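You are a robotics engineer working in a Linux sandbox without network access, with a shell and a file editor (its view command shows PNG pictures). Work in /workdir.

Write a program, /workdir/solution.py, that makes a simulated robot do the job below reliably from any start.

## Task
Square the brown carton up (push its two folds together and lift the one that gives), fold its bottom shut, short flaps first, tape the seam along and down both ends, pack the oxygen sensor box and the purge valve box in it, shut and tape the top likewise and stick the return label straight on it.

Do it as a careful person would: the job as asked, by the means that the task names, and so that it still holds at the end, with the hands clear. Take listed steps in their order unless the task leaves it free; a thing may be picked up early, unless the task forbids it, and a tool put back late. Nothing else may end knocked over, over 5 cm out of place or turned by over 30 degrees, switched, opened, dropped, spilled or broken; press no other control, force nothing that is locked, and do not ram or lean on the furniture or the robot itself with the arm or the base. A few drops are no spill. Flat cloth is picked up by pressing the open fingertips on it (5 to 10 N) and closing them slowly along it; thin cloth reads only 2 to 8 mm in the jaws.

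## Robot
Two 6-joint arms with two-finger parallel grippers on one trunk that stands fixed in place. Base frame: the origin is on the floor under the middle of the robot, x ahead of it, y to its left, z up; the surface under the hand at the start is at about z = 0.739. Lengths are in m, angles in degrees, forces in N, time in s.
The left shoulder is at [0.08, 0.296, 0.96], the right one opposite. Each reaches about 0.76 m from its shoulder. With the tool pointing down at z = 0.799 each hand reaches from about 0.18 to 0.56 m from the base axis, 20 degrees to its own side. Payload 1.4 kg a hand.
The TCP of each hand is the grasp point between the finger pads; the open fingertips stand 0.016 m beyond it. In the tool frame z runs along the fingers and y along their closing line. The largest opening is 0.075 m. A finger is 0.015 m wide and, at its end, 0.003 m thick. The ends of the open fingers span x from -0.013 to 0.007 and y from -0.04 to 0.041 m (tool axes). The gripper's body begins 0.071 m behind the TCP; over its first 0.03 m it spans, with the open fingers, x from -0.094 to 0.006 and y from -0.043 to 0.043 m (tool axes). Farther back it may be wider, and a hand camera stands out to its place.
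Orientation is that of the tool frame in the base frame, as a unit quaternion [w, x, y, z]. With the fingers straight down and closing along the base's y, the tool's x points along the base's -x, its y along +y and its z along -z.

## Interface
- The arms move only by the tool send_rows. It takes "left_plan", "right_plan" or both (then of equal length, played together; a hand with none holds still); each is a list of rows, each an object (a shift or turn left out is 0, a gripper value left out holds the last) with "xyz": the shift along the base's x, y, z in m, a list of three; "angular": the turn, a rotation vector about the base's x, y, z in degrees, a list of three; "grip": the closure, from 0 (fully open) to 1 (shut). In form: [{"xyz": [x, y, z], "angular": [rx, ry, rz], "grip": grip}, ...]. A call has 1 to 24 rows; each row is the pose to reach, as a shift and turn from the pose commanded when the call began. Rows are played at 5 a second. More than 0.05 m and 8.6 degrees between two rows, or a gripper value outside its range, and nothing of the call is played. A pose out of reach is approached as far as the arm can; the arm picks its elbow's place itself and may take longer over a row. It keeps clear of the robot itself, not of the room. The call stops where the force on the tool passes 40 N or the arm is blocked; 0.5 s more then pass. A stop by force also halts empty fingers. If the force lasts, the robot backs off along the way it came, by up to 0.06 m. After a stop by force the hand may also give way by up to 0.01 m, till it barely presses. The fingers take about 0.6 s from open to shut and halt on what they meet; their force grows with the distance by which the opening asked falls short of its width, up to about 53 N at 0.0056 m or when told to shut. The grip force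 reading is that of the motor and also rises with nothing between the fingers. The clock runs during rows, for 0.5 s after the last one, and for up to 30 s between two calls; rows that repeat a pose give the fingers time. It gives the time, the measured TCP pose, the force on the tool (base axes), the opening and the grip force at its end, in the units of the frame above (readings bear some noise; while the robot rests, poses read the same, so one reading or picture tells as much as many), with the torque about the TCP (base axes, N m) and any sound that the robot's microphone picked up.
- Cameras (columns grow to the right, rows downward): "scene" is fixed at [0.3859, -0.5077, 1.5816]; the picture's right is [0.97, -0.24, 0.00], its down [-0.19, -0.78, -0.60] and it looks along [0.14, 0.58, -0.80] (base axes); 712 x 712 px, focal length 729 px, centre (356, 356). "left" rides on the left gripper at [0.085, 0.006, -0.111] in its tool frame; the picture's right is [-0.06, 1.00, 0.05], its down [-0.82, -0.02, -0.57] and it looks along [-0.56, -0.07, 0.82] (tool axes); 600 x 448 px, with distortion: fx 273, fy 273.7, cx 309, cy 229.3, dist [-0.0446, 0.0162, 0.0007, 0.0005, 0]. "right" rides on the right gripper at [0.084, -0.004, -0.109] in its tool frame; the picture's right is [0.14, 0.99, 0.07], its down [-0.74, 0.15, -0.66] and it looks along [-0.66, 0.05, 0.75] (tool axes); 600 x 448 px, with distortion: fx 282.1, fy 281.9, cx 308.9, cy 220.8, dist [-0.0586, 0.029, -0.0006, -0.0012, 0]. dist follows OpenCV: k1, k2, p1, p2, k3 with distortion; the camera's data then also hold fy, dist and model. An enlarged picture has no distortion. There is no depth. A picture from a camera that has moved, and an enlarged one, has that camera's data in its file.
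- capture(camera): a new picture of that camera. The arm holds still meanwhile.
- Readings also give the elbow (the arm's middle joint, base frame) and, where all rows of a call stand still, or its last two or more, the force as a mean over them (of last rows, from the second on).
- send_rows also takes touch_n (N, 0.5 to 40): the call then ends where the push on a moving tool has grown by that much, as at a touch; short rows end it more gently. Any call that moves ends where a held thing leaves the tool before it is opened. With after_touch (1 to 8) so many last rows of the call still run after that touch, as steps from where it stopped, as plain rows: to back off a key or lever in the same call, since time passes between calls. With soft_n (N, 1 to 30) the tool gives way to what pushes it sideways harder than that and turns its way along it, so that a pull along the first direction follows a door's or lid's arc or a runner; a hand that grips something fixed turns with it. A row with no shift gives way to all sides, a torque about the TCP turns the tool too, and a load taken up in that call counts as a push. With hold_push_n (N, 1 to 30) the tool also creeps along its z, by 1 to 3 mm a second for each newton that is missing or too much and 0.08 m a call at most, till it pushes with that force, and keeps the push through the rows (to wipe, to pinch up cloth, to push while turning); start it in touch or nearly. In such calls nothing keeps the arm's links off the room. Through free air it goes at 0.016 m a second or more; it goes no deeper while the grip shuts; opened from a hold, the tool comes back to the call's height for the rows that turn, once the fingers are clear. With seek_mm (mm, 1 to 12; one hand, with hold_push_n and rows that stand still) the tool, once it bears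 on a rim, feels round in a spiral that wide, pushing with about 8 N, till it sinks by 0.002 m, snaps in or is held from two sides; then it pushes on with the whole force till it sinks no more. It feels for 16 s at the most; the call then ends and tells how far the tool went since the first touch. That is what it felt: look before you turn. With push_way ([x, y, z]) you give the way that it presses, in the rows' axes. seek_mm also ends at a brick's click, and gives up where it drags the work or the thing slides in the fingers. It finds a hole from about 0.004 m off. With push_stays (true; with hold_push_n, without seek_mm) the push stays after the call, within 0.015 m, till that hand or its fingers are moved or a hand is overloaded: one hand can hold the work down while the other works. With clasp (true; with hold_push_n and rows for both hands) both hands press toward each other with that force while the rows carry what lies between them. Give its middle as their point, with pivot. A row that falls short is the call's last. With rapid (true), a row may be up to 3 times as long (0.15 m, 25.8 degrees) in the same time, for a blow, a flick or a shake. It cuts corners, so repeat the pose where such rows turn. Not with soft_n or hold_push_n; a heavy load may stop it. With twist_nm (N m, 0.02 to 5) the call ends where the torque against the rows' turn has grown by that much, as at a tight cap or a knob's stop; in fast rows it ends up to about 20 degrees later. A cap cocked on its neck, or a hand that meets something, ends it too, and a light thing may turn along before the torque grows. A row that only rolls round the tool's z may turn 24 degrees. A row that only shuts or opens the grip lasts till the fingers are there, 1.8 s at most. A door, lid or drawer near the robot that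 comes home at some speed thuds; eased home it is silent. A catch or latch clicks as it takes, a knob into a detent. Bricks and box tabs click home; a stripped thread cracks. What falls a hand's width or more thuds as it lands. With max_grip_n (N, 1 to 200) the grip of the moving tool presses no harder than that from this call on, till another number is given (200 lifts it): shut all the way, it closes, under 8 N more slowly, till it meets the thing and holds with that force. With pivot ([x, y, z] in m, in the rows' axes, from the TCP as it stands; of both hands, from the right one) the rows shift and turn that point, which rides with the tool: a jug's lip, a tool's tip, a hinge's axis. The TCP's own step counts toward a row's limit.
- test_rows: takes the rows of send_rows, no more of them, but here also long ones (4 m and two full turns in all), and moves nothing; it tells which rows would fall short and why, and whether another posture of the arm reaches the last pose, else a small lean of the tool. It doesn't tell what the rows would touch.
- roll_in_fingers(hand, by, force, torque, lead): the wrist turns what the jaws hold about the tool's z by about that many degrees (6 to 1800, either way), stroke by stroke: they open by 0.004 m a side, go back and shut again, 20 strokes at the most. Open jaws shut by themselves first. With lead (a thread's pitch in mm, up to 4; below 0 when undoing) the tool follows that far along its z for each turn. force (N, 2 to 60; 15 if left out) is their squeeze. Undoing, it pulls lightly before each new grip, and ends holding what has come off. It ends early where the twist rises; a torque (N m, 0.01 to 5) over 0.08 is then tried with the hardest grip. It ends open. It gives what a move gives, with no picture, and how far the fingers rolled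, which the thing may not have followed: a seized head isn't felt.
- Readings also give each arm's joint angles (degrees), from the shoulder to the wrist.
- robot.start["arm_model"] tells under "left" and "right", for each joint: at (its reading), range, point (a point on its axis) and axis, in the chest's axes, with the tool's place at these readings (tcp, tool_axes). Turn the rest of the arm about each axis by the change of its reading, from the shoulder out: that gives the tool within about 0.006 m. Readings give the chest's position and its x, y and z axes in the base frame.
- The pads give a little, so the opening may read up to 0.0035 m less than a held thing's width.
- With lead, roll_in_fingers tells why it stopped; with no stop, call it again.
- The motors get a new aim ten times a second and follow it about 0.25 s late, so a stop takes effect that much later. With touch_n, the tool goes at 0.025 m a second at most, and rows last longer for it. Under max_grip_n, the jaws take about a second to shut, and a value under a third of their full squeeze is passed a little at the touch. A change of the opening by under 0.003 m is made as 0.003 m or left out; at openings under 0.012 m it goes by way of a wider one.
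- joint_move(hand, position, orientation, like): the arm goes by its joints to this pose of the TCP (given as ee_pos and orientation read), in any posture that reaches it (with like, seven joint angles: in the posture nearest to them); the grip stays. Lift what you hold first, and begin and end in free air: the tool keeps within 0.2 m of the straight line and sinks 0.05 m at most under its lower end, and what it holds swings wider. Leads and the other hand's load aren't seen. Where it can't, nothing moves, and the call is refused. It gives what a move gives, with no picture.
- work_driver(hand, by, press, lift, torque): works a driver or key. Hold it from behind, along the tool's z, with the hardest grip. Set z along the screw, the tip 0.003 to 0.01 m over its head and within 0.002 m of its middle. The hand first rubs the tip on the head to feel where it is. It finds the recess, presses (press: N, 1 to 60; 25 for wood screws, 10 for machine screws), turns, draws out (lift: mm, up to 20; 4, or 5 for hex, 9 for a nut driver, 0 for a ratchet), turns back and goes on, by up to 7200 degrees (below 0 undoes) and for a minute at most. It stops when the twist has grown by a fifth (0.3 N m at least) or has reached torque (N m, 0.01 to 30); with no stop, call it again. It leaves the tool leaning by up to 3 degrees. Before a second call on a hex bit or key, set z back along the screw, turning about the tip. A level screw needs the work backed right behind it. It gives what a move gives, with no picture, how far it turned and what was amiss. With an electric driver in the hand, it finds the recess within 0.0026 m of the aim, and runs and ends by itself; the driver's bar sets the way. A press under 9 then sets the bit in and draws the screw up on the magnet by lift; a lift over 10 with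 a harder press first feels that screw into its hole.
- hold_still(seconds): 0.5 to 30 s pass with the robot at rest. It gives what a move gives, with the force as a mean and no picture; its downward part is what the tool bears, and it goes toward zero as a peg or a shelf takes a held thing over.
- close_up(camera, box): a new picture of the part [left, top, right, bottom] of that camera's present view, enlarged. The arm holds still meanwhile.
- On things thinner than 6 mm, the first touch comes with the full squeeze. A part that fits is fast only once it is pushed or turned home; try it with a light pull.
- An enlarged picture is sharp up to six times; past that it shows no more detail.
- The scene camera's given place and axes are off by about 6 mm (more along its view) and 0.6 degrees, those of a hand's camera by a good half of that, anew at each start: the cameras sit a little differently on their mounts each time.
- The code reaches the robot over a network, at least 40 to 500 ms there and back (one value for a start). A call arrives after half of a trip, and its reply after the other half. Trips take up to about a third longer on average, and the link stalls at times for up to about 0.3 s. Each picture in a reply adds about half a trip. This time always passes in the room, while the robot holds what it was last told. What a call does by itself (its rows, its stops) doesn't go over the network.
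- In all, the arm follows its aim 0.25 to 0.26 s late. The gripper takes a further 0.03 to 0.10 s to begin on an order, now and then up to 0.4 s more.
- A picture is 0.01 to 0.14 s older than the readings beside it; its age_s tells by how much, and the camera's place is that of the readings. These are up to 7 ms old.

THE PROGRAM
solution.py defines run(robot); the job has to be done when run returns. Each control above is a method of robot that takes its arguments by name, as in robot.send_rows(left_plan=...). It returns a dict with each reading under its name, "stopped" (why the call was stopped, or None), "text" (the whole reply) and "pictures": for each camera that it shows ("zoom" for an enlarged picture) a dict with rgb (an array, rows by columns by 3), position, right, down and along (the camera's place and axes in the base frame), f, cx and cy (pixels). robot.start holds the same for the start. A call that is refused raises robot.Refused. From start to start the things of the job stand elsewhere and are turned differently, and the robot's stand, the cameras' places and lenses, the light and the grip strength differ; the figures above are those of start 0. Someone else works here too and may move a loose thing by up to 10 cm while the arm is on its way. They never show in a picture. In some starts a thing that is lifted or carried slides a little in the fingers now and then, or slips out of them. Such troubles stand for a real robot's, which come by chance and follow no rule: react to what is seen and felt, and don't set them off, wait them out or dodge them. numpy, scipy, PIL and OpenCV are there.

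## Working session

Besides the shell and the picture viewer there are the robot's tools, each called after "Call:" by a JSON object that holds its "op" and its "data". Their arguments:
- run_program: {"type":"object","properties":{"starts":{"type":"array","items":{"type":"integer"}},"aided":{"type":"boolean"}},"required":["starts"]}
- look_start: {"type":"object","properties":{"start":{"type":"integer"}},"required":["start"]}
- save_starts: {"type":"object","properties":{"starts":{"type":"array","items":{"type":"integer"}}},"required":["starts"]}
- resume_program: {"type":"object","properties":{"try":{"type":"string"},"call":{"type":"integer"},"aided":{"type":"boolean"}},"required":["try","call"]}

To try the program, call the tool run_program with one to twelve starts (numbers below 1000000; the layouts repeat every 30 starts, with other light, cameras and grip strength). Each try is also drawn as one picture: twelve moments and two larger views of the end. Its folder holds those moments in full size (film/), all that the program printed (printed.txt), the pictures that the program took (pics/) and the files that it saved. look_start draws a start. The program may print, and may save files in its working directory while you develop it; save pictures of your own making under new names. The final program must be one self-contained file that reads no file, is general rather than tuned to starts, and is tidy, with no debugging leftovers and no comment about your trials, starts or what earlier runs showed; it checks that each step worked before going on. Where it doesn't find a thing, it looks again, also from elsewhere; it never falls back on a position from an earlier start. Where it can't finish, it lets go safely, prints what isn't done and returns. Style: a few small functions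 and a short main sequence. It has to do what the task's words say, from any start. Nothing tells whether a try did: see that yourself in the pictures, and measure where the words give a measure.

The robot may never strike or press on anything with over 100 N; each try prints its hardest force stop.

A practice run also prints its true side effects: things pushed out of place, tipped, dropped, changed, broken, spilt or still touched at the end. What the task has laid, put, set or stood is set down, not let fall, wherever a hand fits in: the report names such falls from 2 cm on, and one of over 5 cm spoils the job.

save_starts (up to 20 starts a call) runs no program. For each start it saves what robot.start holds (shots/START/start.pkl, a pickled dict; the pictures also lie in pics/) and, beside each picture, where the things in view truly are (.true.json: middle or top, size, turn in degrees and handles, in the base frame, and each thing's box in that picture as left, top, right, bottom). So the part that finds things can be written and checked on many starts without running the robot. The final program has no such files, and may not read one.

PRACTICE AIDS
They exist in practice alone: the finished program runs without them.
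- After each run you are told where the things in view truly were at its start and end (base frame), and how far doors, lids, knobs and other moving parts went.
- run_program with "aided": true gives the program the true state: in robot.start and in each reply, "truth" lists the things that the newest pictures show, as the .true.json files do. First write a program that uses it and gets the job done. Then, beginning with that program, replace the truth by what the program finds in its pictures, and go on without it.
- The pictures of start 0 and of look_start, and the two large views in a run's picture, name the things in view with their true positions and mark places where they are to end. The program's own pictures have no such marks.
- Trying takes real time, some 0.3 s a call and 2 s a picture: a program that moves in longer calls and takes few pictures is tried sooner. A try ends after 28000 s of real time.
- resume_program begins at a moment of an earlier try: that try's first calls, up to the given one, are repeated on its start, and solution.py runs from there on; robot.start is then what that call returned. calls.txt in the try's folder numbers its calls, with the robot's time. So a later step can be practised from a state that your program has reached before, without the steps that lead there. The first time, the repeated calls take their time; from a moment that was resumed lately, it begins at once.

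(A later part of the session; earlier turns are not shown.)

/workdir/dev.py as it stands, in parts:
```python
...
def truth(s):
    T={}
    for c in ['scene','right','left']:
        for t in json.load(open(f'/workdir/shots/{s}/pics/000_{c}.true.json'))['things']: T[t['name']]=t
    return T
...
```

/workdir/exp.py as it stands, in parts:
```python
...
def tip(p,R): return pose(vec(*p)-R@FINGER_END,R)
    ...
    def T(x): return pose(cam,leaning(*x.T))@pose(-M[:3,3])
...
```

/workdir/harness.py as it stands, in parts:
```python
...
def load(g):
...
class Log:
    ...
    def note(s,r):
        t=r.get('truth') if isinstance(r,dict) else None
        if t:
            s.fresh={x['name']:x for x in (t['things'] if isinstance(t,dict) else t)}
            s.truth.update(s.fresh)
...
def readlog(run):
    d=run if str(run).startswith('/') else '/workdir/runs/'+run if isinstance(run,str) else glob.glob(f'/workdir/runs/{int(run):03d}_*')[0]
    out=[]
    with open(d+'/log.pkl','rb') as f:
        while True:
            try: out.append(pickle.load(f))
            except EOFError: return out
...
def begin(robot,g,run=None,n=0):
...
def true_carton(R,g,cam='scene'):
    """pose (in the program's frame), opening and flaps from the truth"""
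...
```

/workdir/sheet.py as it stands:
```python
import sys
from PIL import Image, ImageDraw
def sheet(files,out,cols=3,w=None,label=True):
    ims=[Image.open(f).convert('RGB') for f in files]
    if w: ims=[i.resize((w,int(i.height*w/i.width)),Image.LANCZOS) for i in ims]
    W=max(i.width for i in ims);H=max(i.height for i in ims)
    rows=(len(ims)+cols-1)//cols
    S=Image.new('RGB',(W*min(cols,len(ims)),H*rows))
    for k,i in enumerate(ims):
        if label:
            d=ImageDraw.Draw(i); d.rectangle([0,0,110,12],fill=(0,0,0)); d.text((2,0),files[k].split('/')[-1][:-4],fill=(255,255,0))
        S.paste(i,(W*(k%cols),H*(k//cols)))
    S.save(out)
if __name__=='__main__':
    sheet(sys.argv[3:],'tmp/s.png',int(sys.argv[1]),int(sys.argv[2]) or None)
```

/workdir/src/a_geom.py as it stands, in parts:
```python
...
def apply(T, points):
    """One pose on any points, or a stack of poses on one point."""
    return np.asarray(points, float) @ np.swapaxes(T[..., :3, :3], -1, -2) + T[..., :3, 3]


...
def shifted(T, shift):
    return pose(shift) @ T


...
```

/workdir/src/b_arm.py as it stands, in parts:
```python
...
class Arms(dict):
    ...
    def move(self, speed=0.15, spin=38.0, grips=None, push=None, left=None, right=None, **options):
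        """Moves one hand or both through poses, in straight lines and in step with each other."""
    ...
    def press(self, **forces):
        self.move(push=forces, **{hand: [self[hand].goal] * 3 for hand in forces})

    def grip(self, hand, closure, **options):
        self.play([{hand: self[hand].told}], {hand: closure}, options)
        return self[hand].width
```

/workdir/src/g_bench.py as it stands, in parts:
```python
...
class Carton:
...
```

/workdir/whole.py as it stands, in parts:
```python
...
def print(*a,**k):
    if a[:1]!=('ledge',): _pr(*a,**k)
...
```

View /workdir/tmp/s.png

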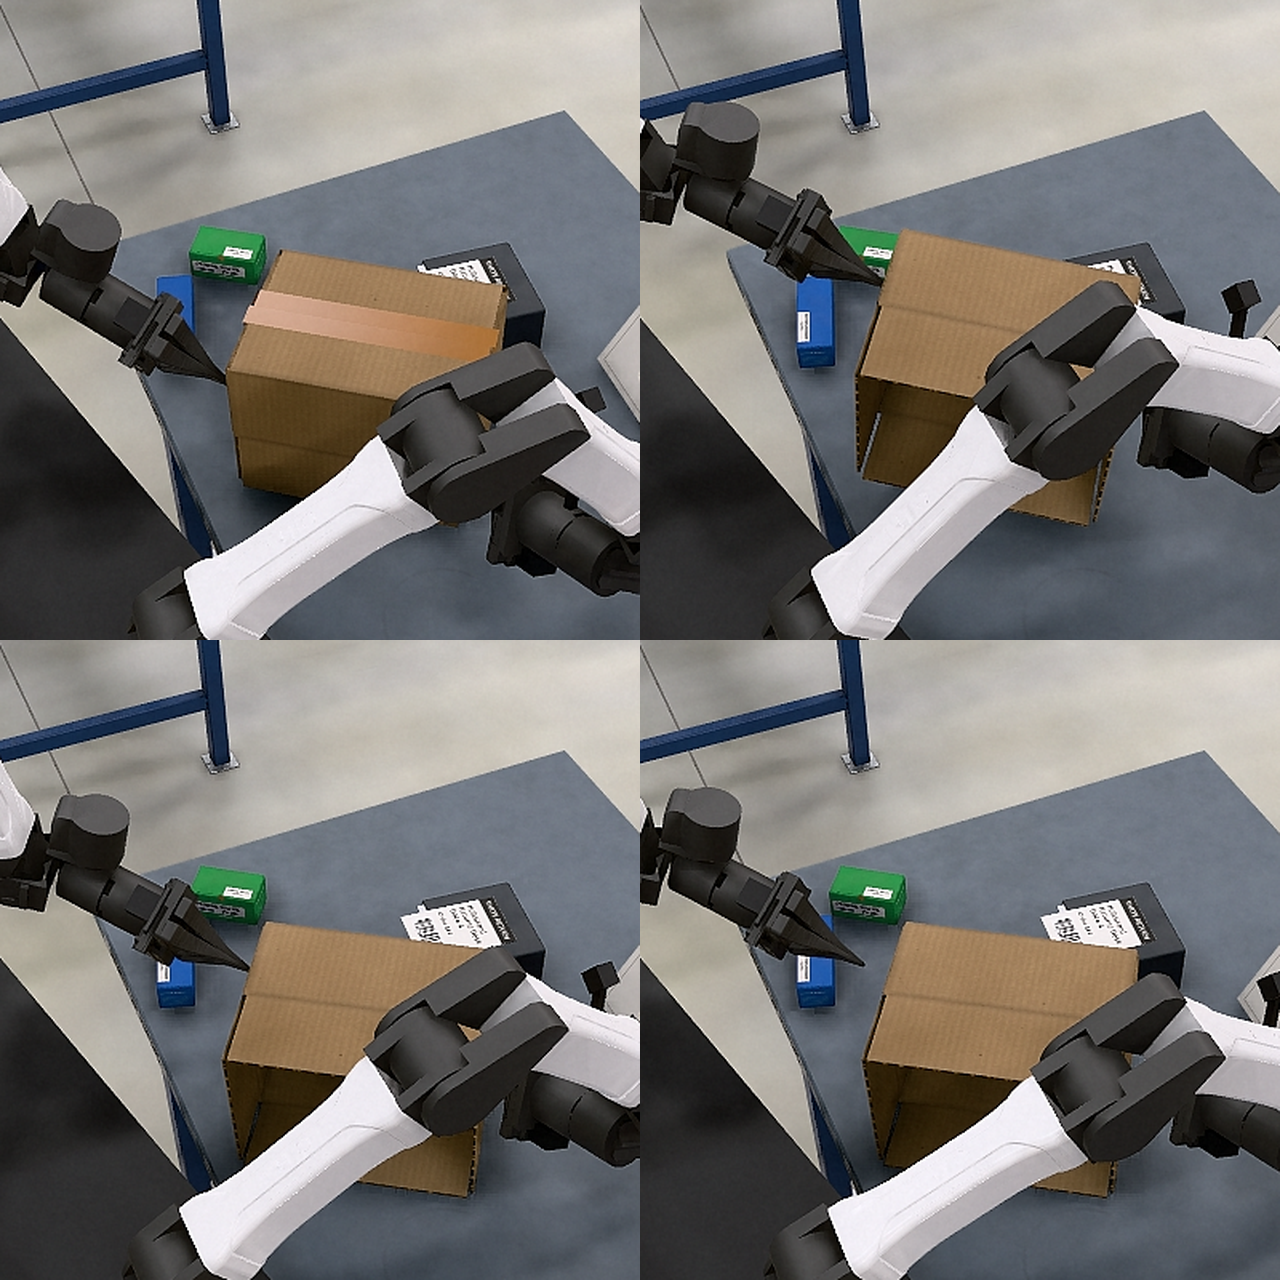

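```bash
cd /workdir && sed -n 16,24p runs/139_start63/trace.txt; grep -n "^34[2-8]\b" runs/138_start63/calls.txt | cut -c1-250; ls runs/138_start63 | head -30; cat lg.py | head -30; sed -n 1,80p harness.py
```

```text
6[349] . lead_carton:42<roll_carton:55 off 3 0 -48, 58 -69 3 op 88 fl 90 96 90 95 | 2 -2 0 F 2 -2 0 ; 0 -1 1 F -6 4 2 
6[350] peek lead_carton:42<roll_carton:55 off 3 0 -48, 58 -69 3 op 88 fl 90 96 90 95 2 -2 0 F 2 -2 0 ; 0 -1 1 F -6 4 2 ;
6[351] . go:144<turn_to:170 off -7 -9 0, 0 0 3 op 92 fl 1 0 0 0 | -1 -12 0 F 0 3 -1 ; 0 -1 2 F -3 3 1 
6[352] . go:144<turn_to:170 off -7 -9 0, 0 0 3 op 92 fl 1 0 0 0 | -1 -1 -2 F -2 3 -2 ; 0 -1 2 F -3 2 0 
6[353] . go:144<turn_to:170 off -7 -9 0, 0 0 3 op 92 fl 1 0 0 0 | -1 -1 -2 F -2 3 -1 ; 0 0 0 F -2 1 0 
6[355] seen 0.74 off -1 0 0, 0 0 0 op 92 fl 1 0 0 0 / 92 fl 0 0 0 0
6[356] . go:144<lead_carton:32 off -1 0 0, 0 0 0 op 92 fl 1 0 0 0 | 28 14 2 F 0 2 3 ; 0 0 0 F 1 -1 0 
6[357] . go:144<lead_carton:32 off -1 0 0, 0 0 0 op 92 fl 1 0 0 0 | -1 -2 -2 F -1 0 -2 ; 0 0 0 F 0 -1 -1 
6[358] . go:144<lead_carton:32 off -1 0 0, 0 0 0 op 92 fl 1 0 0 0 | -2 -2 -2 F 0 1 0 ; -12 -26 26 F -2 1 1 
342:342 795.2 s send_rows
343:343 796.2 s send_rows
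344:344 797.2 s send_rows
345:345 803.3 s send_rows
346:346 804.1 s send_rows
347:347 808.6 s send_rows
348:348 808.7 s capture
calls.txt
film
film.png
log.pkl
pics
printed.txt
solution.py
src
step_0.pkl
step_1.pkl
step_2.pkl
step_3.pkl
step_4.pkl
step_5.pkl
step_6.pkl
trace.txt
view_110.pkl
view_111.pkl
view_123.pkl
view_124.pkl
view_148.pkl
view_149.pkl
view_162.pkl
view_163.pkl
view_167.pkl
view_168.pkl
view_184.pkl
view_185.pkl
view_200.pkl
view_201.pkl
import sys
exec(open('/workdir/off.py').read())
run=sys.argv[1]; run=int(run) if run.isdigit() else run
a,b=int(sys.argv[2]),int(sys.argv[3])
for l in harness.readlog(run):
    r=l['reply']
    if a<=l['n']<=b and 'left_ee_pos' in r:
        tips=[]
        for h in HANDS:
            arm=Arm.__new__(Arm); arm.__dict__.update(l['arms'][h]); arm.note(r); p=apply(arm.at(),arm.end); tips.append((p,((p-apply(arm.goal,arm.end))*1000).round().astype(int),arm.force.round().astype(int),round(arm.width,3)))
        print(l['n'],l['name'][:4],r.get('t'),*tips[0],'|',*tips[1],'d %.3f'%length(tips[0][0]-tips[1][0]),[ (k,v) for k,v in r.items() if not k.startswith(('left','right','chest','t','pic','stop'))] or '')
import warnings; warnings.filterwarnings("ignore")
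"""development harness: logs calls, lets experiments resume."""
import os,sys,glob,pickle,time,json,numpy as np
np.set_printoptions(precision=3,suppress=True,linewidth=160)
def load(g):
    for f in sorted(glob.glob('/workdir/src/*.py')): exec(compile(open(f).read(),f,'exec'),g)
    wr=g['within_reach']
    def within_reach(hand,T):
        U=wr(hand,T)
        if U is not T:
            d=np.linalg.norm(U[:3,3]-T[:3,3]); a=np.linalg.norm(g['turn_of'](U[:3,:3]@T[:3,:3].T))
            if (d>0.003 or a>8) and g.get('_last')!=(hand,LOG[0].n): g['_last']=(hand,LOG[0].n); (g['OUT'].append if 'OUT' in g else print)(f'clamp {hand[0]} {d*1000:.0f}mm {a:.0f}deg')
        return U
    g['within_reach']=within_reach
LOG=[None]
class Log:
    def __init__(s,robot,n0=0):
        s.r=robot; s.start=robot.start; s.Refused=robot.Refused; s.n=n0; s.f=open('log.pkl','ab'); s.truth={}; s.t0=time.time()
        s.note(robot.start); s.hook=None; s.mem={}; s.A=None; LOG[0]=s
    def note(s,r):
        t=r.get('truth') if isinstance(r,dict) else None
        if t:
            s.fresh={x['name']:x for x in (t['things'] if isinstance(t,dict) else t)}
            s.truth.update(s.fresh)
    def __getattr__(s,name):
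        fn=getattr(s.r,name)
        def call(**k):
            t=time.time(); r=fn(**k); s.n+=1; s.note(r)
            pickle.dump(dict(n=s.n,arms={h:dict(a.__dict__) for h,a in s.A.items()} if s.A else None,mem=s.mem,name=name,args=k,dt=time.time()-t,reply={a:b for a,b in r.items() if a!='pictures'},pics=list(r.get('pictures',{}))),s.f); s.f.flush()
            if r.get('stopped'): print(f'[{s.n}] STOPPED',r['stopped'][:150])
            for key in r:
                if 'reach' in key or 'clear' in key: print(f'[{s.n}]',key,r[key])
            if s.hook: s.hook(name,r)
            return r
        return call
def readlog(run):
    d=run if str(run).startswith('/') else '/workdir/runs/'+run if isinstance(run,str) else glob.glob(f'/workdir/runs/{int(run):03d}_*')[0]
    out=[]
    with open(d+'/log.pkl','rb') as f:
        while True:
            try: out.append(pickle.load(f))
            except EOFError: return out
def state(R,tag='',cam='scene'):
    if cam: R.capture(camera=cam)
    T=R.fresh; c=T.get('brown carton',{})
    w=[(180-T['brown carton back wall']['now']) if 'back' in n else T[n]['now'] for n in T if n.endswith('wall')]
    f=lambda e:' '.join(f"{n[0].upper()}{T['brown carton %s %s flap'%(n,e)]['now']:.0f}" if 'brown carton %s %s flap'%(n,e) in T else n[0]+'?' for n in ('left','right','front','back'))
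    print(f'[{R.n}] {tag}: c',c.get('centre'),'yaw',c.get('yaw'),'tilt',c.get('tilt'),'wall',w[:1],'bot',f('bottom'),'top',f('top'))
def save(R,**k): pickle.dump(k,open(f'state_{R.n}.pkl','wb'))
def restore(run,n):
    return pickle.load(open(glob.glob(f'/workdir/runs/{int(run):03d}_*')[0]+f'/state_{n}.pkl','rb'))

def begin(robot,g,run=None,n=0):
    R=Log(robot,n)
    if run:
        L=[l for l in readlog(run) if l['n']<=n]
        assert L[-1]['n']==n
        for l in L: R.note(l['reply']); pickle.dump(l,R.f)
        R.note(robot.start)
        if 'left_ee_pos' not in R.start: R.start=[l['reply'] for l in L if 'left_ee_pos' in l['reply']][-1]
    A=g['Arms'](R); R.A=A
    if run:
        for h in A:
            A[h].__dict__.update(L[-1]['arms'][h]); A[h].note(R.start)
        R.mem=L[-1]['mem']
    return R,A
def mark(R,tag):
    R.hold_still(seconds=0.5); print('MARK',tag,R.n)
def calibrated(R,A,g):
    import dev
    views=g['look_around'](A); cal=g['Calibration'](A,views); c=R.truth['brown carton']
    C=cal.level_on(g['pose']([*c['centre'][:2],c['foot_top_z'][0]],g['rot']([0,0,1],c['yaw'])))
    R.mem['C']=C; R.mem['W']=C@g['inv'](g['pose']([*c['centre'][:2],c['foot_top_z'][0]],g['rot']([0,0,1],true_yaw(R))))
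    dev.saveviews(views,R.truth); mark(R,'calibrated'); return C
def true_yaw(R):
    T=R.truth; d=np.subtract(T['brown carton back wall']['pivot'],T['brown carton']['centre']); return np.degrees(np.arctan2(d[1],d[0]))
SIDES=('front','right','back','left')
def true_carton(R,g,cam='scene'):
    """pose (in the program's frame), opening and flaps from the truth"""
    if cam: R.capture(camera=cam)
```

```bash
cd /workdir && cat off.py; sed -n 80,110p harness.py; cat > tmp/a.py <<'E'
exec(open('/workdir/off.py').read())
import sys
run=sys.argv[1]; a,b=int(sys.argv[2]),int(sys.argv[3])
class R: pass
R.truth={}
for l in harness.readlog(run):
    r=l['reply']; harness.Log.note(R,r); R.mem=l['mem']
    if a<=l['n']<=b and 'left_ee_pos' in r:
        c=Carton(*harness.true_carton(R,globals(),None)); out=[]
        for h in HANDS:
            arm=Arm.__new__(Arm); arm.__dict__.update(l['arms'][h]); arm.note(r); T=inv(c.frame)@arm.at()
            out+= [(1000*apply(T,FINGER_END)).round(), T[:3,2].round(2), (1000*arm.tip()).round()]
        print(l['n'],R.truth['brown carton']['centre'],*out[3:],'|',out[0],r['text'][-60:].replace('\n',' ') if 0 else '',r.get('heard',''))
print(LONG,SHORT,DEEP,FLAP,BOARD)
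E
python3 tmp/a.py 138_start63 339 347
```

```text
import sys,types; sys.path.insert(0,'/workdir')
import harness,dev; harness.load(globals()); exec(open('/workdir/exp.py').read())
def note(*a): pass
def fake(carton,things={}):
    arms={h:types.SimpleNamespace(hand=h,goal=tool_pose(h,vec(40*SIDE[h],-20,100,60,0,0)),width=0.0,held=()) for h in HANDS}
    return Bench(arms,0.74,carton.at_height(0.74),dict(things))
def lying(x,y,a,t=0,flaps=np.zeros(8),opening=90): return Carton(pose((x,y,0.9),rot(Z,a)@rot(X,t)),opening,flaps).at_height(0.74)
def layout(s):
    T=dev.truth(s); c=T.get('brown carton')
    if not c: return None
    things={k:(pose((*t['centre'][:2],0.74+t['size'][2]/2),rot(Z,t['yaw'])),np.array(t['size'])/2) for k,n in dict(blue='oxygen sensor box',green='purge valve box',feeder='label feeder',gun='red tape gun').items() for t in [T.get(n)] if t}
    return c['centre'][0],c['centre'][1],c['yaw'],things
class FakeRobot:
    """plays rows without physics"""
    def __init__(s,start): s.start=start; s.r=dict(start); s.n=0; s.T={h:read_pose(start,h) for h in HANDS}; harness.LOG[0]=s
    def send_rows(s,**k):
        s.n+=1
        for h in HANDS:
            if h+'_plan' in k:
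                a=s.A[h]; T=inv(a.stand)@a.goal; q=solve_joints(h,T)[0]; f=link_frames(h,q); T=tool_pose(h,q-a.zero-joint_give(weight_torques(f)+a.burden(f),a.way))
                s.r[h+'_ee_pos']=T[:3,3]; s.r[h+'_orientation']=np.roll(Rotation.from_matrix(T[:3,:3]).as_quat(),1)
                if 'grip' in k[h+'_plan'][-1]: s.r[h+'_grip_width']=max(0.002,0.075*(1-k[h+'_plan'][-1]['grip']))
        return dict(s.r,stopped=None,text='',heard='rip')
    def hold_still(s,**k): s.n+=1; return dict(s.r)
def dry(run,n):
    L=[l for l in harness.readlog(run) if l['n']<=n]; st=[l['reply'] for l in L if 'left_ee_pos' in l['reply']][-1]
    R=FakeRobot(st); A=R.A=Arms(R)
    for h in A: A[h].__dict__.update(L[-1]['arms'][h]); A[h].note(st)
    R.mem=L[-1]['mem']; R.truth={}
    for l in L: harness.Log.note(R,l['reply'])
    W=R.mem['W']; things={k:(W@pose(t['centre'],rot(Z,t['yaw'])),np.array(t['size'])/2) for k,n in dict(blue='oxygen sensor box',green='purge valve box',feeder='label feeder',label='return label',gun='red tape gun').items() for t in [R.truth.get(n)] if t}
    return R,A,Bench(A,R.mem['C'][2,3],Carton(*harness.true_carton(R,globals(),None)),things)
def note(what,hand,value,least=0.0):
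    if not what.startswith('bend'): print(f'  {what} {hand} {value:.2f}')
def cached(s):
    vs,T,C,W,raw=pickle.load(open(f'/workdir/cache/{s}.pkl','rb')); out=[]
    for d in vs:
        v=View.__new__(View); v.__dict__.update(d); out.append(v); v.maps={}; v.tones=np.log(cv2.GaussianBlur(v.rgb,(0,0),0.7).astype(np.float32)+60)
    true={k:(W@pose(t['centre'],rot(Z,t['yaw'])),np.array(t['size'])/2) for k,n in dict(NAMES,leaflet='leaflet').items() for t in [T.get(n) or dev.truth(s).get(n)] if t}
    return out,true,C,raw
CACHED=(0,1,2,3,4,5,7,8,9,10,11,14,15,16,18)
_cached=cached
def cached(s,balance=True):
    vs,true,C,raw=_cached(s)
    for v in vs: v.cast=np.zeros(3,np.float32)
    if balance: balance_colours({h:types.SimpleNamespace() for h in HANDS},vs,C)
    return vs,true,C,raw
def revived(run,k):
    n,d,arms=pickle.load(open(f'/workdir/runs/{run}/step_{k}.pkl','rb'))
    L=[l for l in harness.readlog(run) if l['n']<=n]; st=[l['reply'] for l in L if 'left_ee_pos' in l['reply']][-1]
    R=FakeRobot(st); A=R.A=Arms(R)
    for h in A: A[h].__dict__.update(arms[h]); A[h].note(st)
    B=Bench.__new__(Bench); B.__dict__.update(d); B.arms=A; B.carton=Carton(**d['carton']); B.spots=Spots.__new__(Spots); B.spots.__dict__.update(d['spots']); return B
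    if cam: R.capture(camera=cam)
    T=R.truth; F=R.fresh
    w=[(180-F[n]['now']) if 'back' in n else F[n]['now'] for n in F if n.endswith('wall')]; th=w[0] if w else T['brown carton right wall']['now']
    fl=np.array([T.get(f'brown carton {s} {e} flap',{}).get('now',0) for e in ('bottom','top') for s in SIDES])
    B=g['carton_blocks'](np.eye(4),th,fl); a=[];b=[]
    for k,s in enumerate(SIDES):
        for j,n in enumerate((f'brown carton {s} wall' if k else 'brown carton',f'brown carton {s} bottom flap',f'brown carton {s} top flap')):
            if n in F: a.append(B[3*k+j][0][:3,3]); b.append(F[n]['centre'])
    a,b=np.array(a),np.array(b); Rm=g['Rotation'].align_vectors(b-b.mean(0),a-a.mean(0))[0].as_matrix()
    return R.mem['W']@g['pose'](b.mean(0)-Rm@a.mean(0),Rm),th,fl
def true_blocks(R,g,skip=()):
    W=R.mem['W']; z=R.mem['C'][2,3]; pose,rot,vec=g['pose'],g['rot'],g['vec']
    B=[(pose((0.75,-0.2,z-0.05)),vec(0.5,1,0.05))]
    for n in ('oxygen sensor box','purge valve box','label feeder','return label','red tape gun'):
        if n in R.truth and n not in skip: t=R.truth[n]; B.append((W@pose(t['centre'],rot([0,0,1],t['yaw'])),np.array(t['size'])/2))
    return B
339 [0.357, -0.165, 0.874] [127.  14. -57.] [-0.7   0.36  0.62] [ 458. -244.  860.] | [-124.   13.  -56.]  
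340 [0.357, -0.166, 0.874] [122.  13. -57.] [-0.7   0.35  0.62] [ 456. -240.  861.] | [-123.   12.  -55.]  
341 [0.428, -0.113, 0.972] [121.  11. -66.] [-0.61 -0.61  0.51] [ 500. -204.  936.] | [-122.   -4.  -46.]  
342 [0.432, -0.112, 0.922] [122.   9. -58.] [-0.64 -0.65  0.4 ] [ 504. -205.  884.] | [-122.   -4.  -47.]  
343 [0.431, -0.112, 0.913] [122.   8. -58.] [-0.67 -0.66  0.35] [ 505. -206.  883.] | [-126.   -6.  -59.]  
344 [0.436, -0.147, 0.913] [122.   8. -58.] [-0.58 -0.74  0.33] [ 522. -230.  884.] | [-181.  -52.  -58.]  
345 [0.436, -0.147, 0.913] [122.   8. -58.] [-0.57 -0.75  0.33] [ 522. -230.  884.] | [-157.   -6. -215.]  
346 [0.436, -0.147, 0.913] [122.   8. -58.] [-0.57 -0.75  0.33] [ 522. -230.  884.] | [-163.  -14. -214.]  
347 [0.302, -0.209, 0.861] [149.  18. -48.] [-0.67 -0.73 -0.14] [ 327. -242. 1011.] | [ 175. -161. -167.]  
0.24 0.17 0.101 0.0865 0.0035
```

```bash
cd /workdir && cat > solution.py <<'E'
import sys; sys.path.insert(0,'/workdir')
import harness; harness.load(globals())
def run(robot):
    R,A=harness.begin(robot,globals(),'138_start63',343)
    a=A['right']
    def st(tag):
        c=Carton(*harness.true_carton(R,globals(),None)); T=inv(c.frame)@a.at()
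        print(tag,R.truth['brown carton']['centre'],(1000*apply(T,FINGER_END)).round(),a.force,a.width); return c
    c=st('start'); x=c.frame[:3,0]*np.sign(c.frame[:3,0]@(a.tip()-c.frame[:3,3]))
    A.move(0.08,right=shifted(a.goal,0.015*x),left=shifted(A['left'].goal,-0.03*x)); st('back')
    R.capture(camera='right')
    A.grip('right',0.9); st('open')
    A.move(0.08,right=shifted(a.goal,0.01*x)); st('back')
    A.grip('right',0.7); st('open')
    R.capture(camera='right')
    A.move(0.08,right=shifted(a.goal,0.01*x)); st('back')
    A.move(0.08,right=shifted(a.goal,-0.02*Z)); st('down')
    A.move(0.08,right=shifted(a.goal,0.01*x)); st('back')
    R.capture(camera='right')
E
```

```text
(no output)
```

Call:
{"op": "resume_program", "data": {"try": "138_start63", "call": 343, "aided": true}}

```text
start 63: the program ran to its end; ended at 803 s after 10 calls; force stops 0; side effects: ship carton right is still touched; picture: runs/140_start63/film.png
truly, at the start (base frame, m): brown carton middle [0.403, -0.101, 0.739], turned -103.0 degrees; oxygen sensor box middle [0.353, 0.163, 0.755], turned -123.0 degrees; brown carton inside top [0.359, -0.091, 0.826], turned -103.0 degrees; purge valve box middle [0.474, 0.072, 0.758], turned -15.0 degrees; return label middle [0.609, -0.046, 0.812], turned -111.0 degrees; brown carton left bottom flap middle [0.323, -0.046, 0.746], turned to 0.0 degrees (shut 90.0, open 0.0); brown carton back bottom flap middle [0.274, -0.246, 0.749], turned to 0.0 degrees (shut 90.0, open 0.0); brown carton front bottom flap middle [0.311, -0.08, 0.739], turned to 0.0 degrees (shut 90.0, open 0.0); brown carton left wall middle [0.41, -0.066, 0.746], turned to 2.0 degrees (shut 90.0, open 0.0); brown carton back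 wall middle [0.365, -0.266, 0.749], turned to 178.0 degrees (shut 90.0, open 0.0); brown carton right bottom flap middle [0.27, -0.281, 0.742], turned to -0.0 degrees (shut 90.0, open 0.0); brown carton right wall middle [0.357, -0.301, 0.742], turned to 2.0 degrees (shut 90.0, open 0.0); brown carton left top flap middle [0.498, -0.086, 0.746], turned to 0.0 degrees (shut 90.0, open 0.0); brown carton back top flap middle [0.457, -0.287, 0.749], turned to 0.0 degrees (shut 90.0, open 0.0); brown carton front top flap middle [0.494, -0.121, 0.739], turned to 0.0 degrees (shut 90.0, open 0.0); brown carton right top flap middle [0.445, -0.32, 0.742], turned to -0.0 degrees (shut 90.0, open 0.0)
truly, at the end (base frame, m): brown carton middle [0.437, -0.152, 0.913], turned -40.0 degrees; oxygen sensor box middle [0.353, 0.163, 0.755], turned -123.0 degrees; purge valve box middle [0.464, 0.215, 0.758], turned -51.0 degrees; return label middle [0.609, -0.046, 0.812], turned -111.0 degrees; brown carton right wall middle [0.531, -0.233, 0.826], turned to 88.4 degrees (shut 90.0, open 0.0); brown carton right top flap middle [0.473, -0.301, 0.826], turned to 0.0 degrees (shut 90.0, open 0.0); brown carton right bottom flap middle [0.526, -0.172, 0.825], turned to 94.7 degrees (shut 90.0, open 0.0); brown carton left wall middle [0.346, -0.075, 0.826], turned to 88.4 degrees (shut 90.0, open 0.0); brown carton left bottom flap middle [0.406, -0.07, 0.827], turned to 95.3 degrees (shut 90.0, open 0.0); brown carton front bottom flap middle [0.469, -0.114, 0.869], turned to 90.4 degrees (shut 90.0, open 0.0); brown carton front top flap middle [0.376, -0.224, 0.912], turned to 0.4 degrees (shut 90.0, open 0.0); brown carton left top flap middle [0.287, -0.143, 0.826], turned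 to -0.0 degrees (shut 90.0, open 0.0); brown carton back bottom flap middle [0.473, -0.117, 0.782], turned to 90.4 degrees (shut 90.0, open 0.0); brown carton back wall middle [0.44, -0.155, 0.739], turned to 91.6 degrees (shut 90.0, open 0.0); brown carton back top flap middle [0.379, -0.227, 0.74], turned to 1.1 degrees (shut 90.0, open 0.0); label feeder middle [0.634, -0.056, 0.775], turned -111.0 degrees
truly, parts that move: brown carton left bottom flap turns from 90 (shut) to 0 (open) degrees: 0 at the start, 0 to 97.2 on the way, 95.3 at the end; brown carton back bottom flap turns from 90 (shut) to 0 (open) degrees: 0 at the start, 0 to 90.5 on the way, 90.4 at the end; brown carton front bottom flap turns from 90 (shut) to 0 (open) degrees: 0 at the start, 0 to 90.4 on the way, 90.4 at the end; brown carton left wall turns from 90 (shut) to 0 (open) degrees: 2 at the start, 2 to 88.4 on the way, 88.4 at the end; brown carton back wall turns from 90 (shut) to 0 (open) degrees: 178 at the start, 91.6 to 178 on the way, 91.6 at the end; brown carton right bottom flap turns from 90 (shut) to 0 (open) degrees: -0 at the start, -0 to 96 on the way, 94.7 at the end; brown carton right wall turns from 90 (shut) to 0 (open) degrees: 2 at the start, 2 to 88.4 on the way, 88.4 at the end; brown carton left top flap turns from 90 (shut) to 0 (open) degrees: 0 at the start, 0 to 0 on the way, -0 at the end
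start [0.431, -0.112, 0.913] [122.   8. -57.] [-0.2 -1.8  0.5] 0.0
back [0.43, -0.132, 0.913] [122.   8. -57.] [-5.6  3.6  1.7] 0.0
open [0.425, -0.13, 0.914] [126.   6. -55.] [-2.4  2.6  0.9] 0.008
back [0.43, -0.139, 0.915] [126.   6. -55.] [-5.8  4.2  1.7] 0.008
open [0.424, -0.137, 0.916] [131.   3. -52.] [-3.5  2.2  1.2] 0.0221
back [0.43, -0.145, 0.916] [132.   3. -52.] [-6.6  3.8  1.6] 0.0221
down [0.431, -0.148, 0.913] [132.   3. -51.] [-5.2  2.2  6.2] 0.0221
back [0.437, -0.152, 0.913] [132.   4. -51.] [-0.1  0.5  4.6] 0.0224
```

```bash
cd /workdir && ls runs/140_start63/pics/*.png; python3 sheet.py 2 600 $(ls runs/140_start63/pics/*right.png | tail -4)
```

```text
runs/140_start63/pics/393_right.png
runs/140_start63/pics/397_right.png
runs/140_start63/pics/401_right.png
```

View /workdir/tmp/s.png

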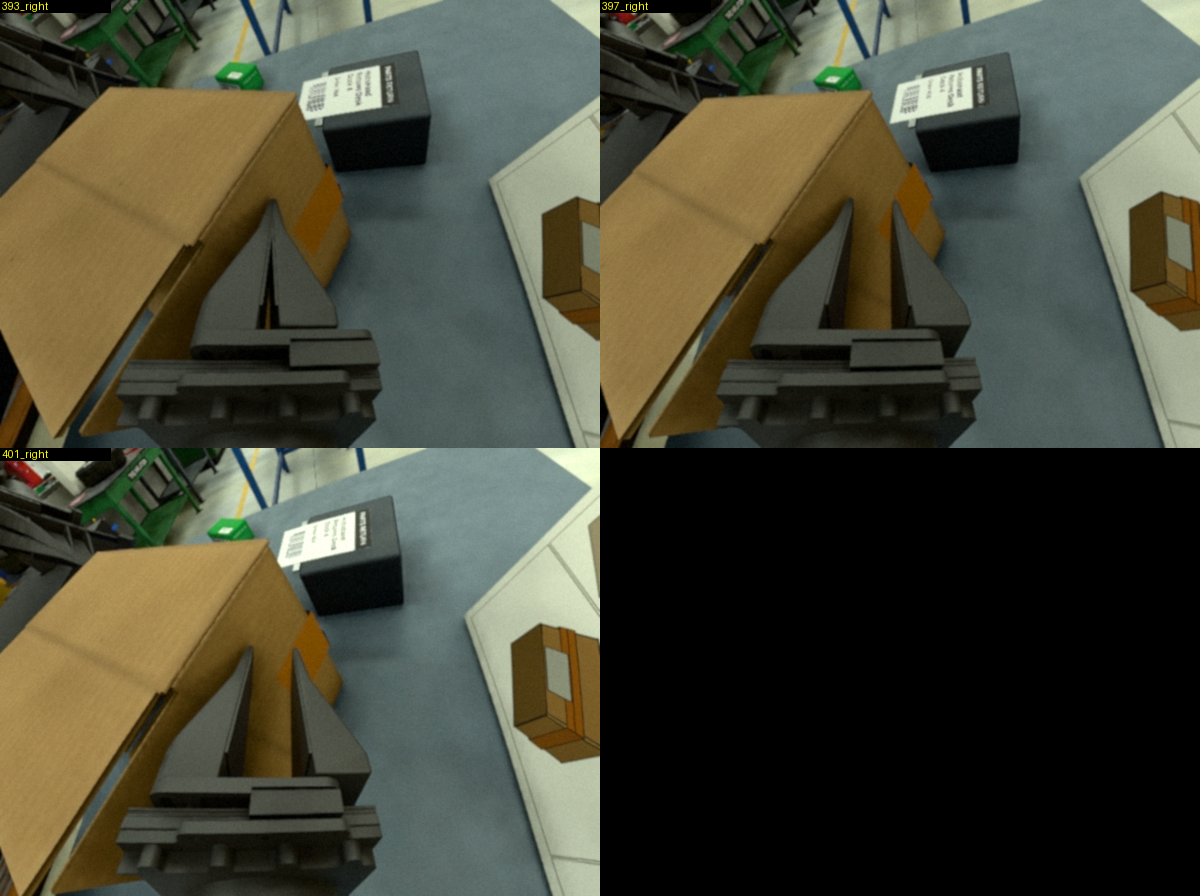

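```bash
cd /workdir && cat > solution.py <<'E'
import sys; sys.path.insert(0,'/workdir')
import harness; harness.load(globals())
def run(robot):
    R,A=harness.begin(robot,globals(),'139_start63',348)
    def st(tag):
        c=Carton(*harness.true_carton(R,globals(),None))
        t=[(1000*apply(inv(c.frame),A[h].tip())).round(1) for h in HANDS]
        print(tag,t[0][0],t[1][0],*[round(A[h].force@c.frame[:3,0],1) for h in HANDS],end=' | '); return c,t
    c,t=st('start'); x=c.frame[:3,0]*np.sign(c.frame[:3,0]@(A['right'].tip()-c.frame[:3,3])); print()
    G={h:A[h].goal for h in HANDS}
    for F in (4,6,8,10,12,14,17,20,24):
        A.press(left=F*x,right=-F*x); st(F)
        A.move(**G)
        A.move(0.08,right=shifted(G['right'],0.012*x),left=shifted(G['left'],-0.012*x)); c,t=st('back'); print()
        if min(abs(t[0][0]),abs(t[1][0]))<125: break
        A.move(0.05,**G)
E
```

```text
(no output)
```

Call:
{"op": "resume_program", "data": {"try": "139_start63", "call": 348, "aided": true}}

```text
start 63: the program ran to its end; ended at 833 s after 36 calls; force stops 0; side effects: the hand isn't clear of ship carton; picture: runs/141_start63/film.png
truly, at the start (base frame, m): brown carton middle [0.403, -0.101, 0.739], turned -103.0 degrees; oxygen sensor box middle [0.353, 0.163, 0.755], turned -123.0 degrees; brown carton inside top [0.359, -0.091, 0.826], turned -103.0 degrees; purge valve box middle [0.474, 0.072, 0.758], turned -15.0 degrees; return label middle [0.609, -0.046, 0.812], turned -111.0 degrees; brown carton left bottom flap middle [0.323, -0.046, 0.746], turned to 0.0 degrees (shut 90.0, open 0.0); brown carton back bottom flap middle [0.274, -0.246, 0.749], turned to 0.0 degrees (shut 90.0, open 0.0); brown carton front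 bottom flap middle [0.311, -0.08, 0.739], turned to 0.0 degrees (shut 90.0, open 0.0); brown carton left wall middle [0.41, -0.066, 0.746], turned to 2.0 degrees (shut 90.0, open 0.0); brown carton back wall middle [0.365, -0.266, 0.749], turned to 178.0 degrees (shut 90.0, open 0.0); brown carton right bottom flap middle [0.27, -0.281, 0.742], turned to -0.0 degrees (shut 90.0, open 0.0); brown carton right wall middle [0.357, -0.301, 0.742], turned to 2.0 degrees (shut 90.0, open 0.0); brown carton left top flap middle [0.498, -0.086, 0.746], turned to 0.0 degrees (shut 90.0, open 0.0); brown carton back top flap middle [0.457, -0.287, 0.749], turned to 0.0 degrees (shut 90.0, open 0.0); brown carton front top flap middle [0.494, -0.121, 0.739], turned to 0.0 degrees (shut 90.0, open 0.0); brown carton right top flap middle [0.445, -0.32, 0.742], turned to -0.0 degrees (shut 90.0, open 0.0)
truly, at the end (base frame, m): brown carton middle [0.441, -0.101, 0.913], turned -56.0 degrees; oxygen sensor box middle [0.353, 0.163, 0.755], turned -123.0 degrees; purge valve box middle [0.464, 0.215, 0.758], turned -51.0 degrees; return label middle [0.609, -0.046, 0.812], turned -111.0 degrees; brown carton right wall middle [0.511, -0.204, 0.826], turned to 88.4 degrees (shut 90.0, open 0.0); brown carton left wall middle [0.374, -0.003, 0.826], turned to 88.4 degrees (shut 90.0, open 0.0); brown carton left top flap middle [0.3, -0.053, 0.826], turned to 0.0 degrees (shut 90.0, open 0.0); brown carton right top flap middle [0.436, -0.255, 0.826], turned to 0.0 degrees (shut 90.0, open 0.0); brown carton right bottom flap middle [0.523, -0.144, 0.825], turned to 94.1 degrees (shut 90.0, open 0.0); brown carton left bottom flap middle [0.433, -0.014, 0.827], turned to 95.4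 degrees (shut 90.0, open 0.0); brown carton front bottom flap middle [0.483, -0.073, 0.869], turned to 90.4 degrees (shut 90.0, open 0.0); brown carton front top flap middle [0.363, -0.154, 0.912], turned to 0.3 degrees (shut 90.0, open 0.0); brown carton back bottom flap middle [0.485, -0.077, 0.782], turned to 90.4 degrees (shut 90.0, open 0.0); brown carton back wall middle [0.444, -0.105, 0.739], turned to 91.6 degrees (shut 90.0, open 0.0); brown carton back top flap middle [0.366, -0.158, 0.74], turned to 1.1 degrees (shut 90.0, open 0.0); label feeder middle [0.634, -0.056, 0.775], turned -111.0 degrees
truly, parts that move: brown carton left bottom flap turns from 90 (shut) to 0 (open) degrees: 0 at the start, 0 to 97.2 on the way, 95.4 at the end; brown carton back bottom flap turns from 90 (shut) to 0 (open) degrees: 0 at the start, 0 to 90.5 on the way, 90.4 at the end; brown carton front bottom flap turns from 90 (shut) to 0 (open) degrees: 0 at the start, 0 to 90.4 on the way, 90.4 at the end; brown carton left wall turns from 90 (shut) to 0 (open) degrees: 2 at the start, 2 to 88.4 on the way, 88.4 at the end; brown carton back wall turns from 90 (shut) to 0 (open) degrees: 178 at the start, 91.6 to 178 on the way, 91.6 at the end; brown carton right bottom flap turns from 90 (shut) to 0 (open) degrees: -0 at the start, -0 to 96 on the way, 94.1 at the end; brown carton right wall turns from 90 (shut) to 0 (open) degrees: 2 at the start, 2 to 88.4 on the way, 88.4 at the end; brown carton left top flap turns from 90 (shut) to 0 (open) degrees: 0 at the start, 0 to 0 on the way, 0 at the end
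start -124.9 123.0 0.4 1.7 | 
4 -123.0 122.7 -2.1 4.9 | back -136.7 136.8 2.6 -1.7 | 
6 -122.9 122.4 -4.2 3.6 | back -136.6 136.5 1.7 -3.9 | 
8 -122.8 122.1 -7.1 8.9 | back -137.0 137.9 2.3 -6.0 | 
10 -122.5 121.7 -12.1 11.5 | back -136.5 137.4 1.7 -5.1 | 
12 -122.4 121.5 -13.1 13.5 | back -135.9 138.1 1.8 -4.5 | 
14 -122.6 121.5 -11.2 15.9 | back -136.2 137.9 2.2 -3.5 | 
17 -122.6 120.6 -18.6 18.8 | back -137.6 138.2 1.8 -4.3 | 
20 -122.5 120.2 -20.4 19.3 | back -137.6 136.7 2.2 -5.0 | 
24 -122.3 119.3 -23.5 24.5 | back -136.9 138.2 3.4 -4.5 |
```

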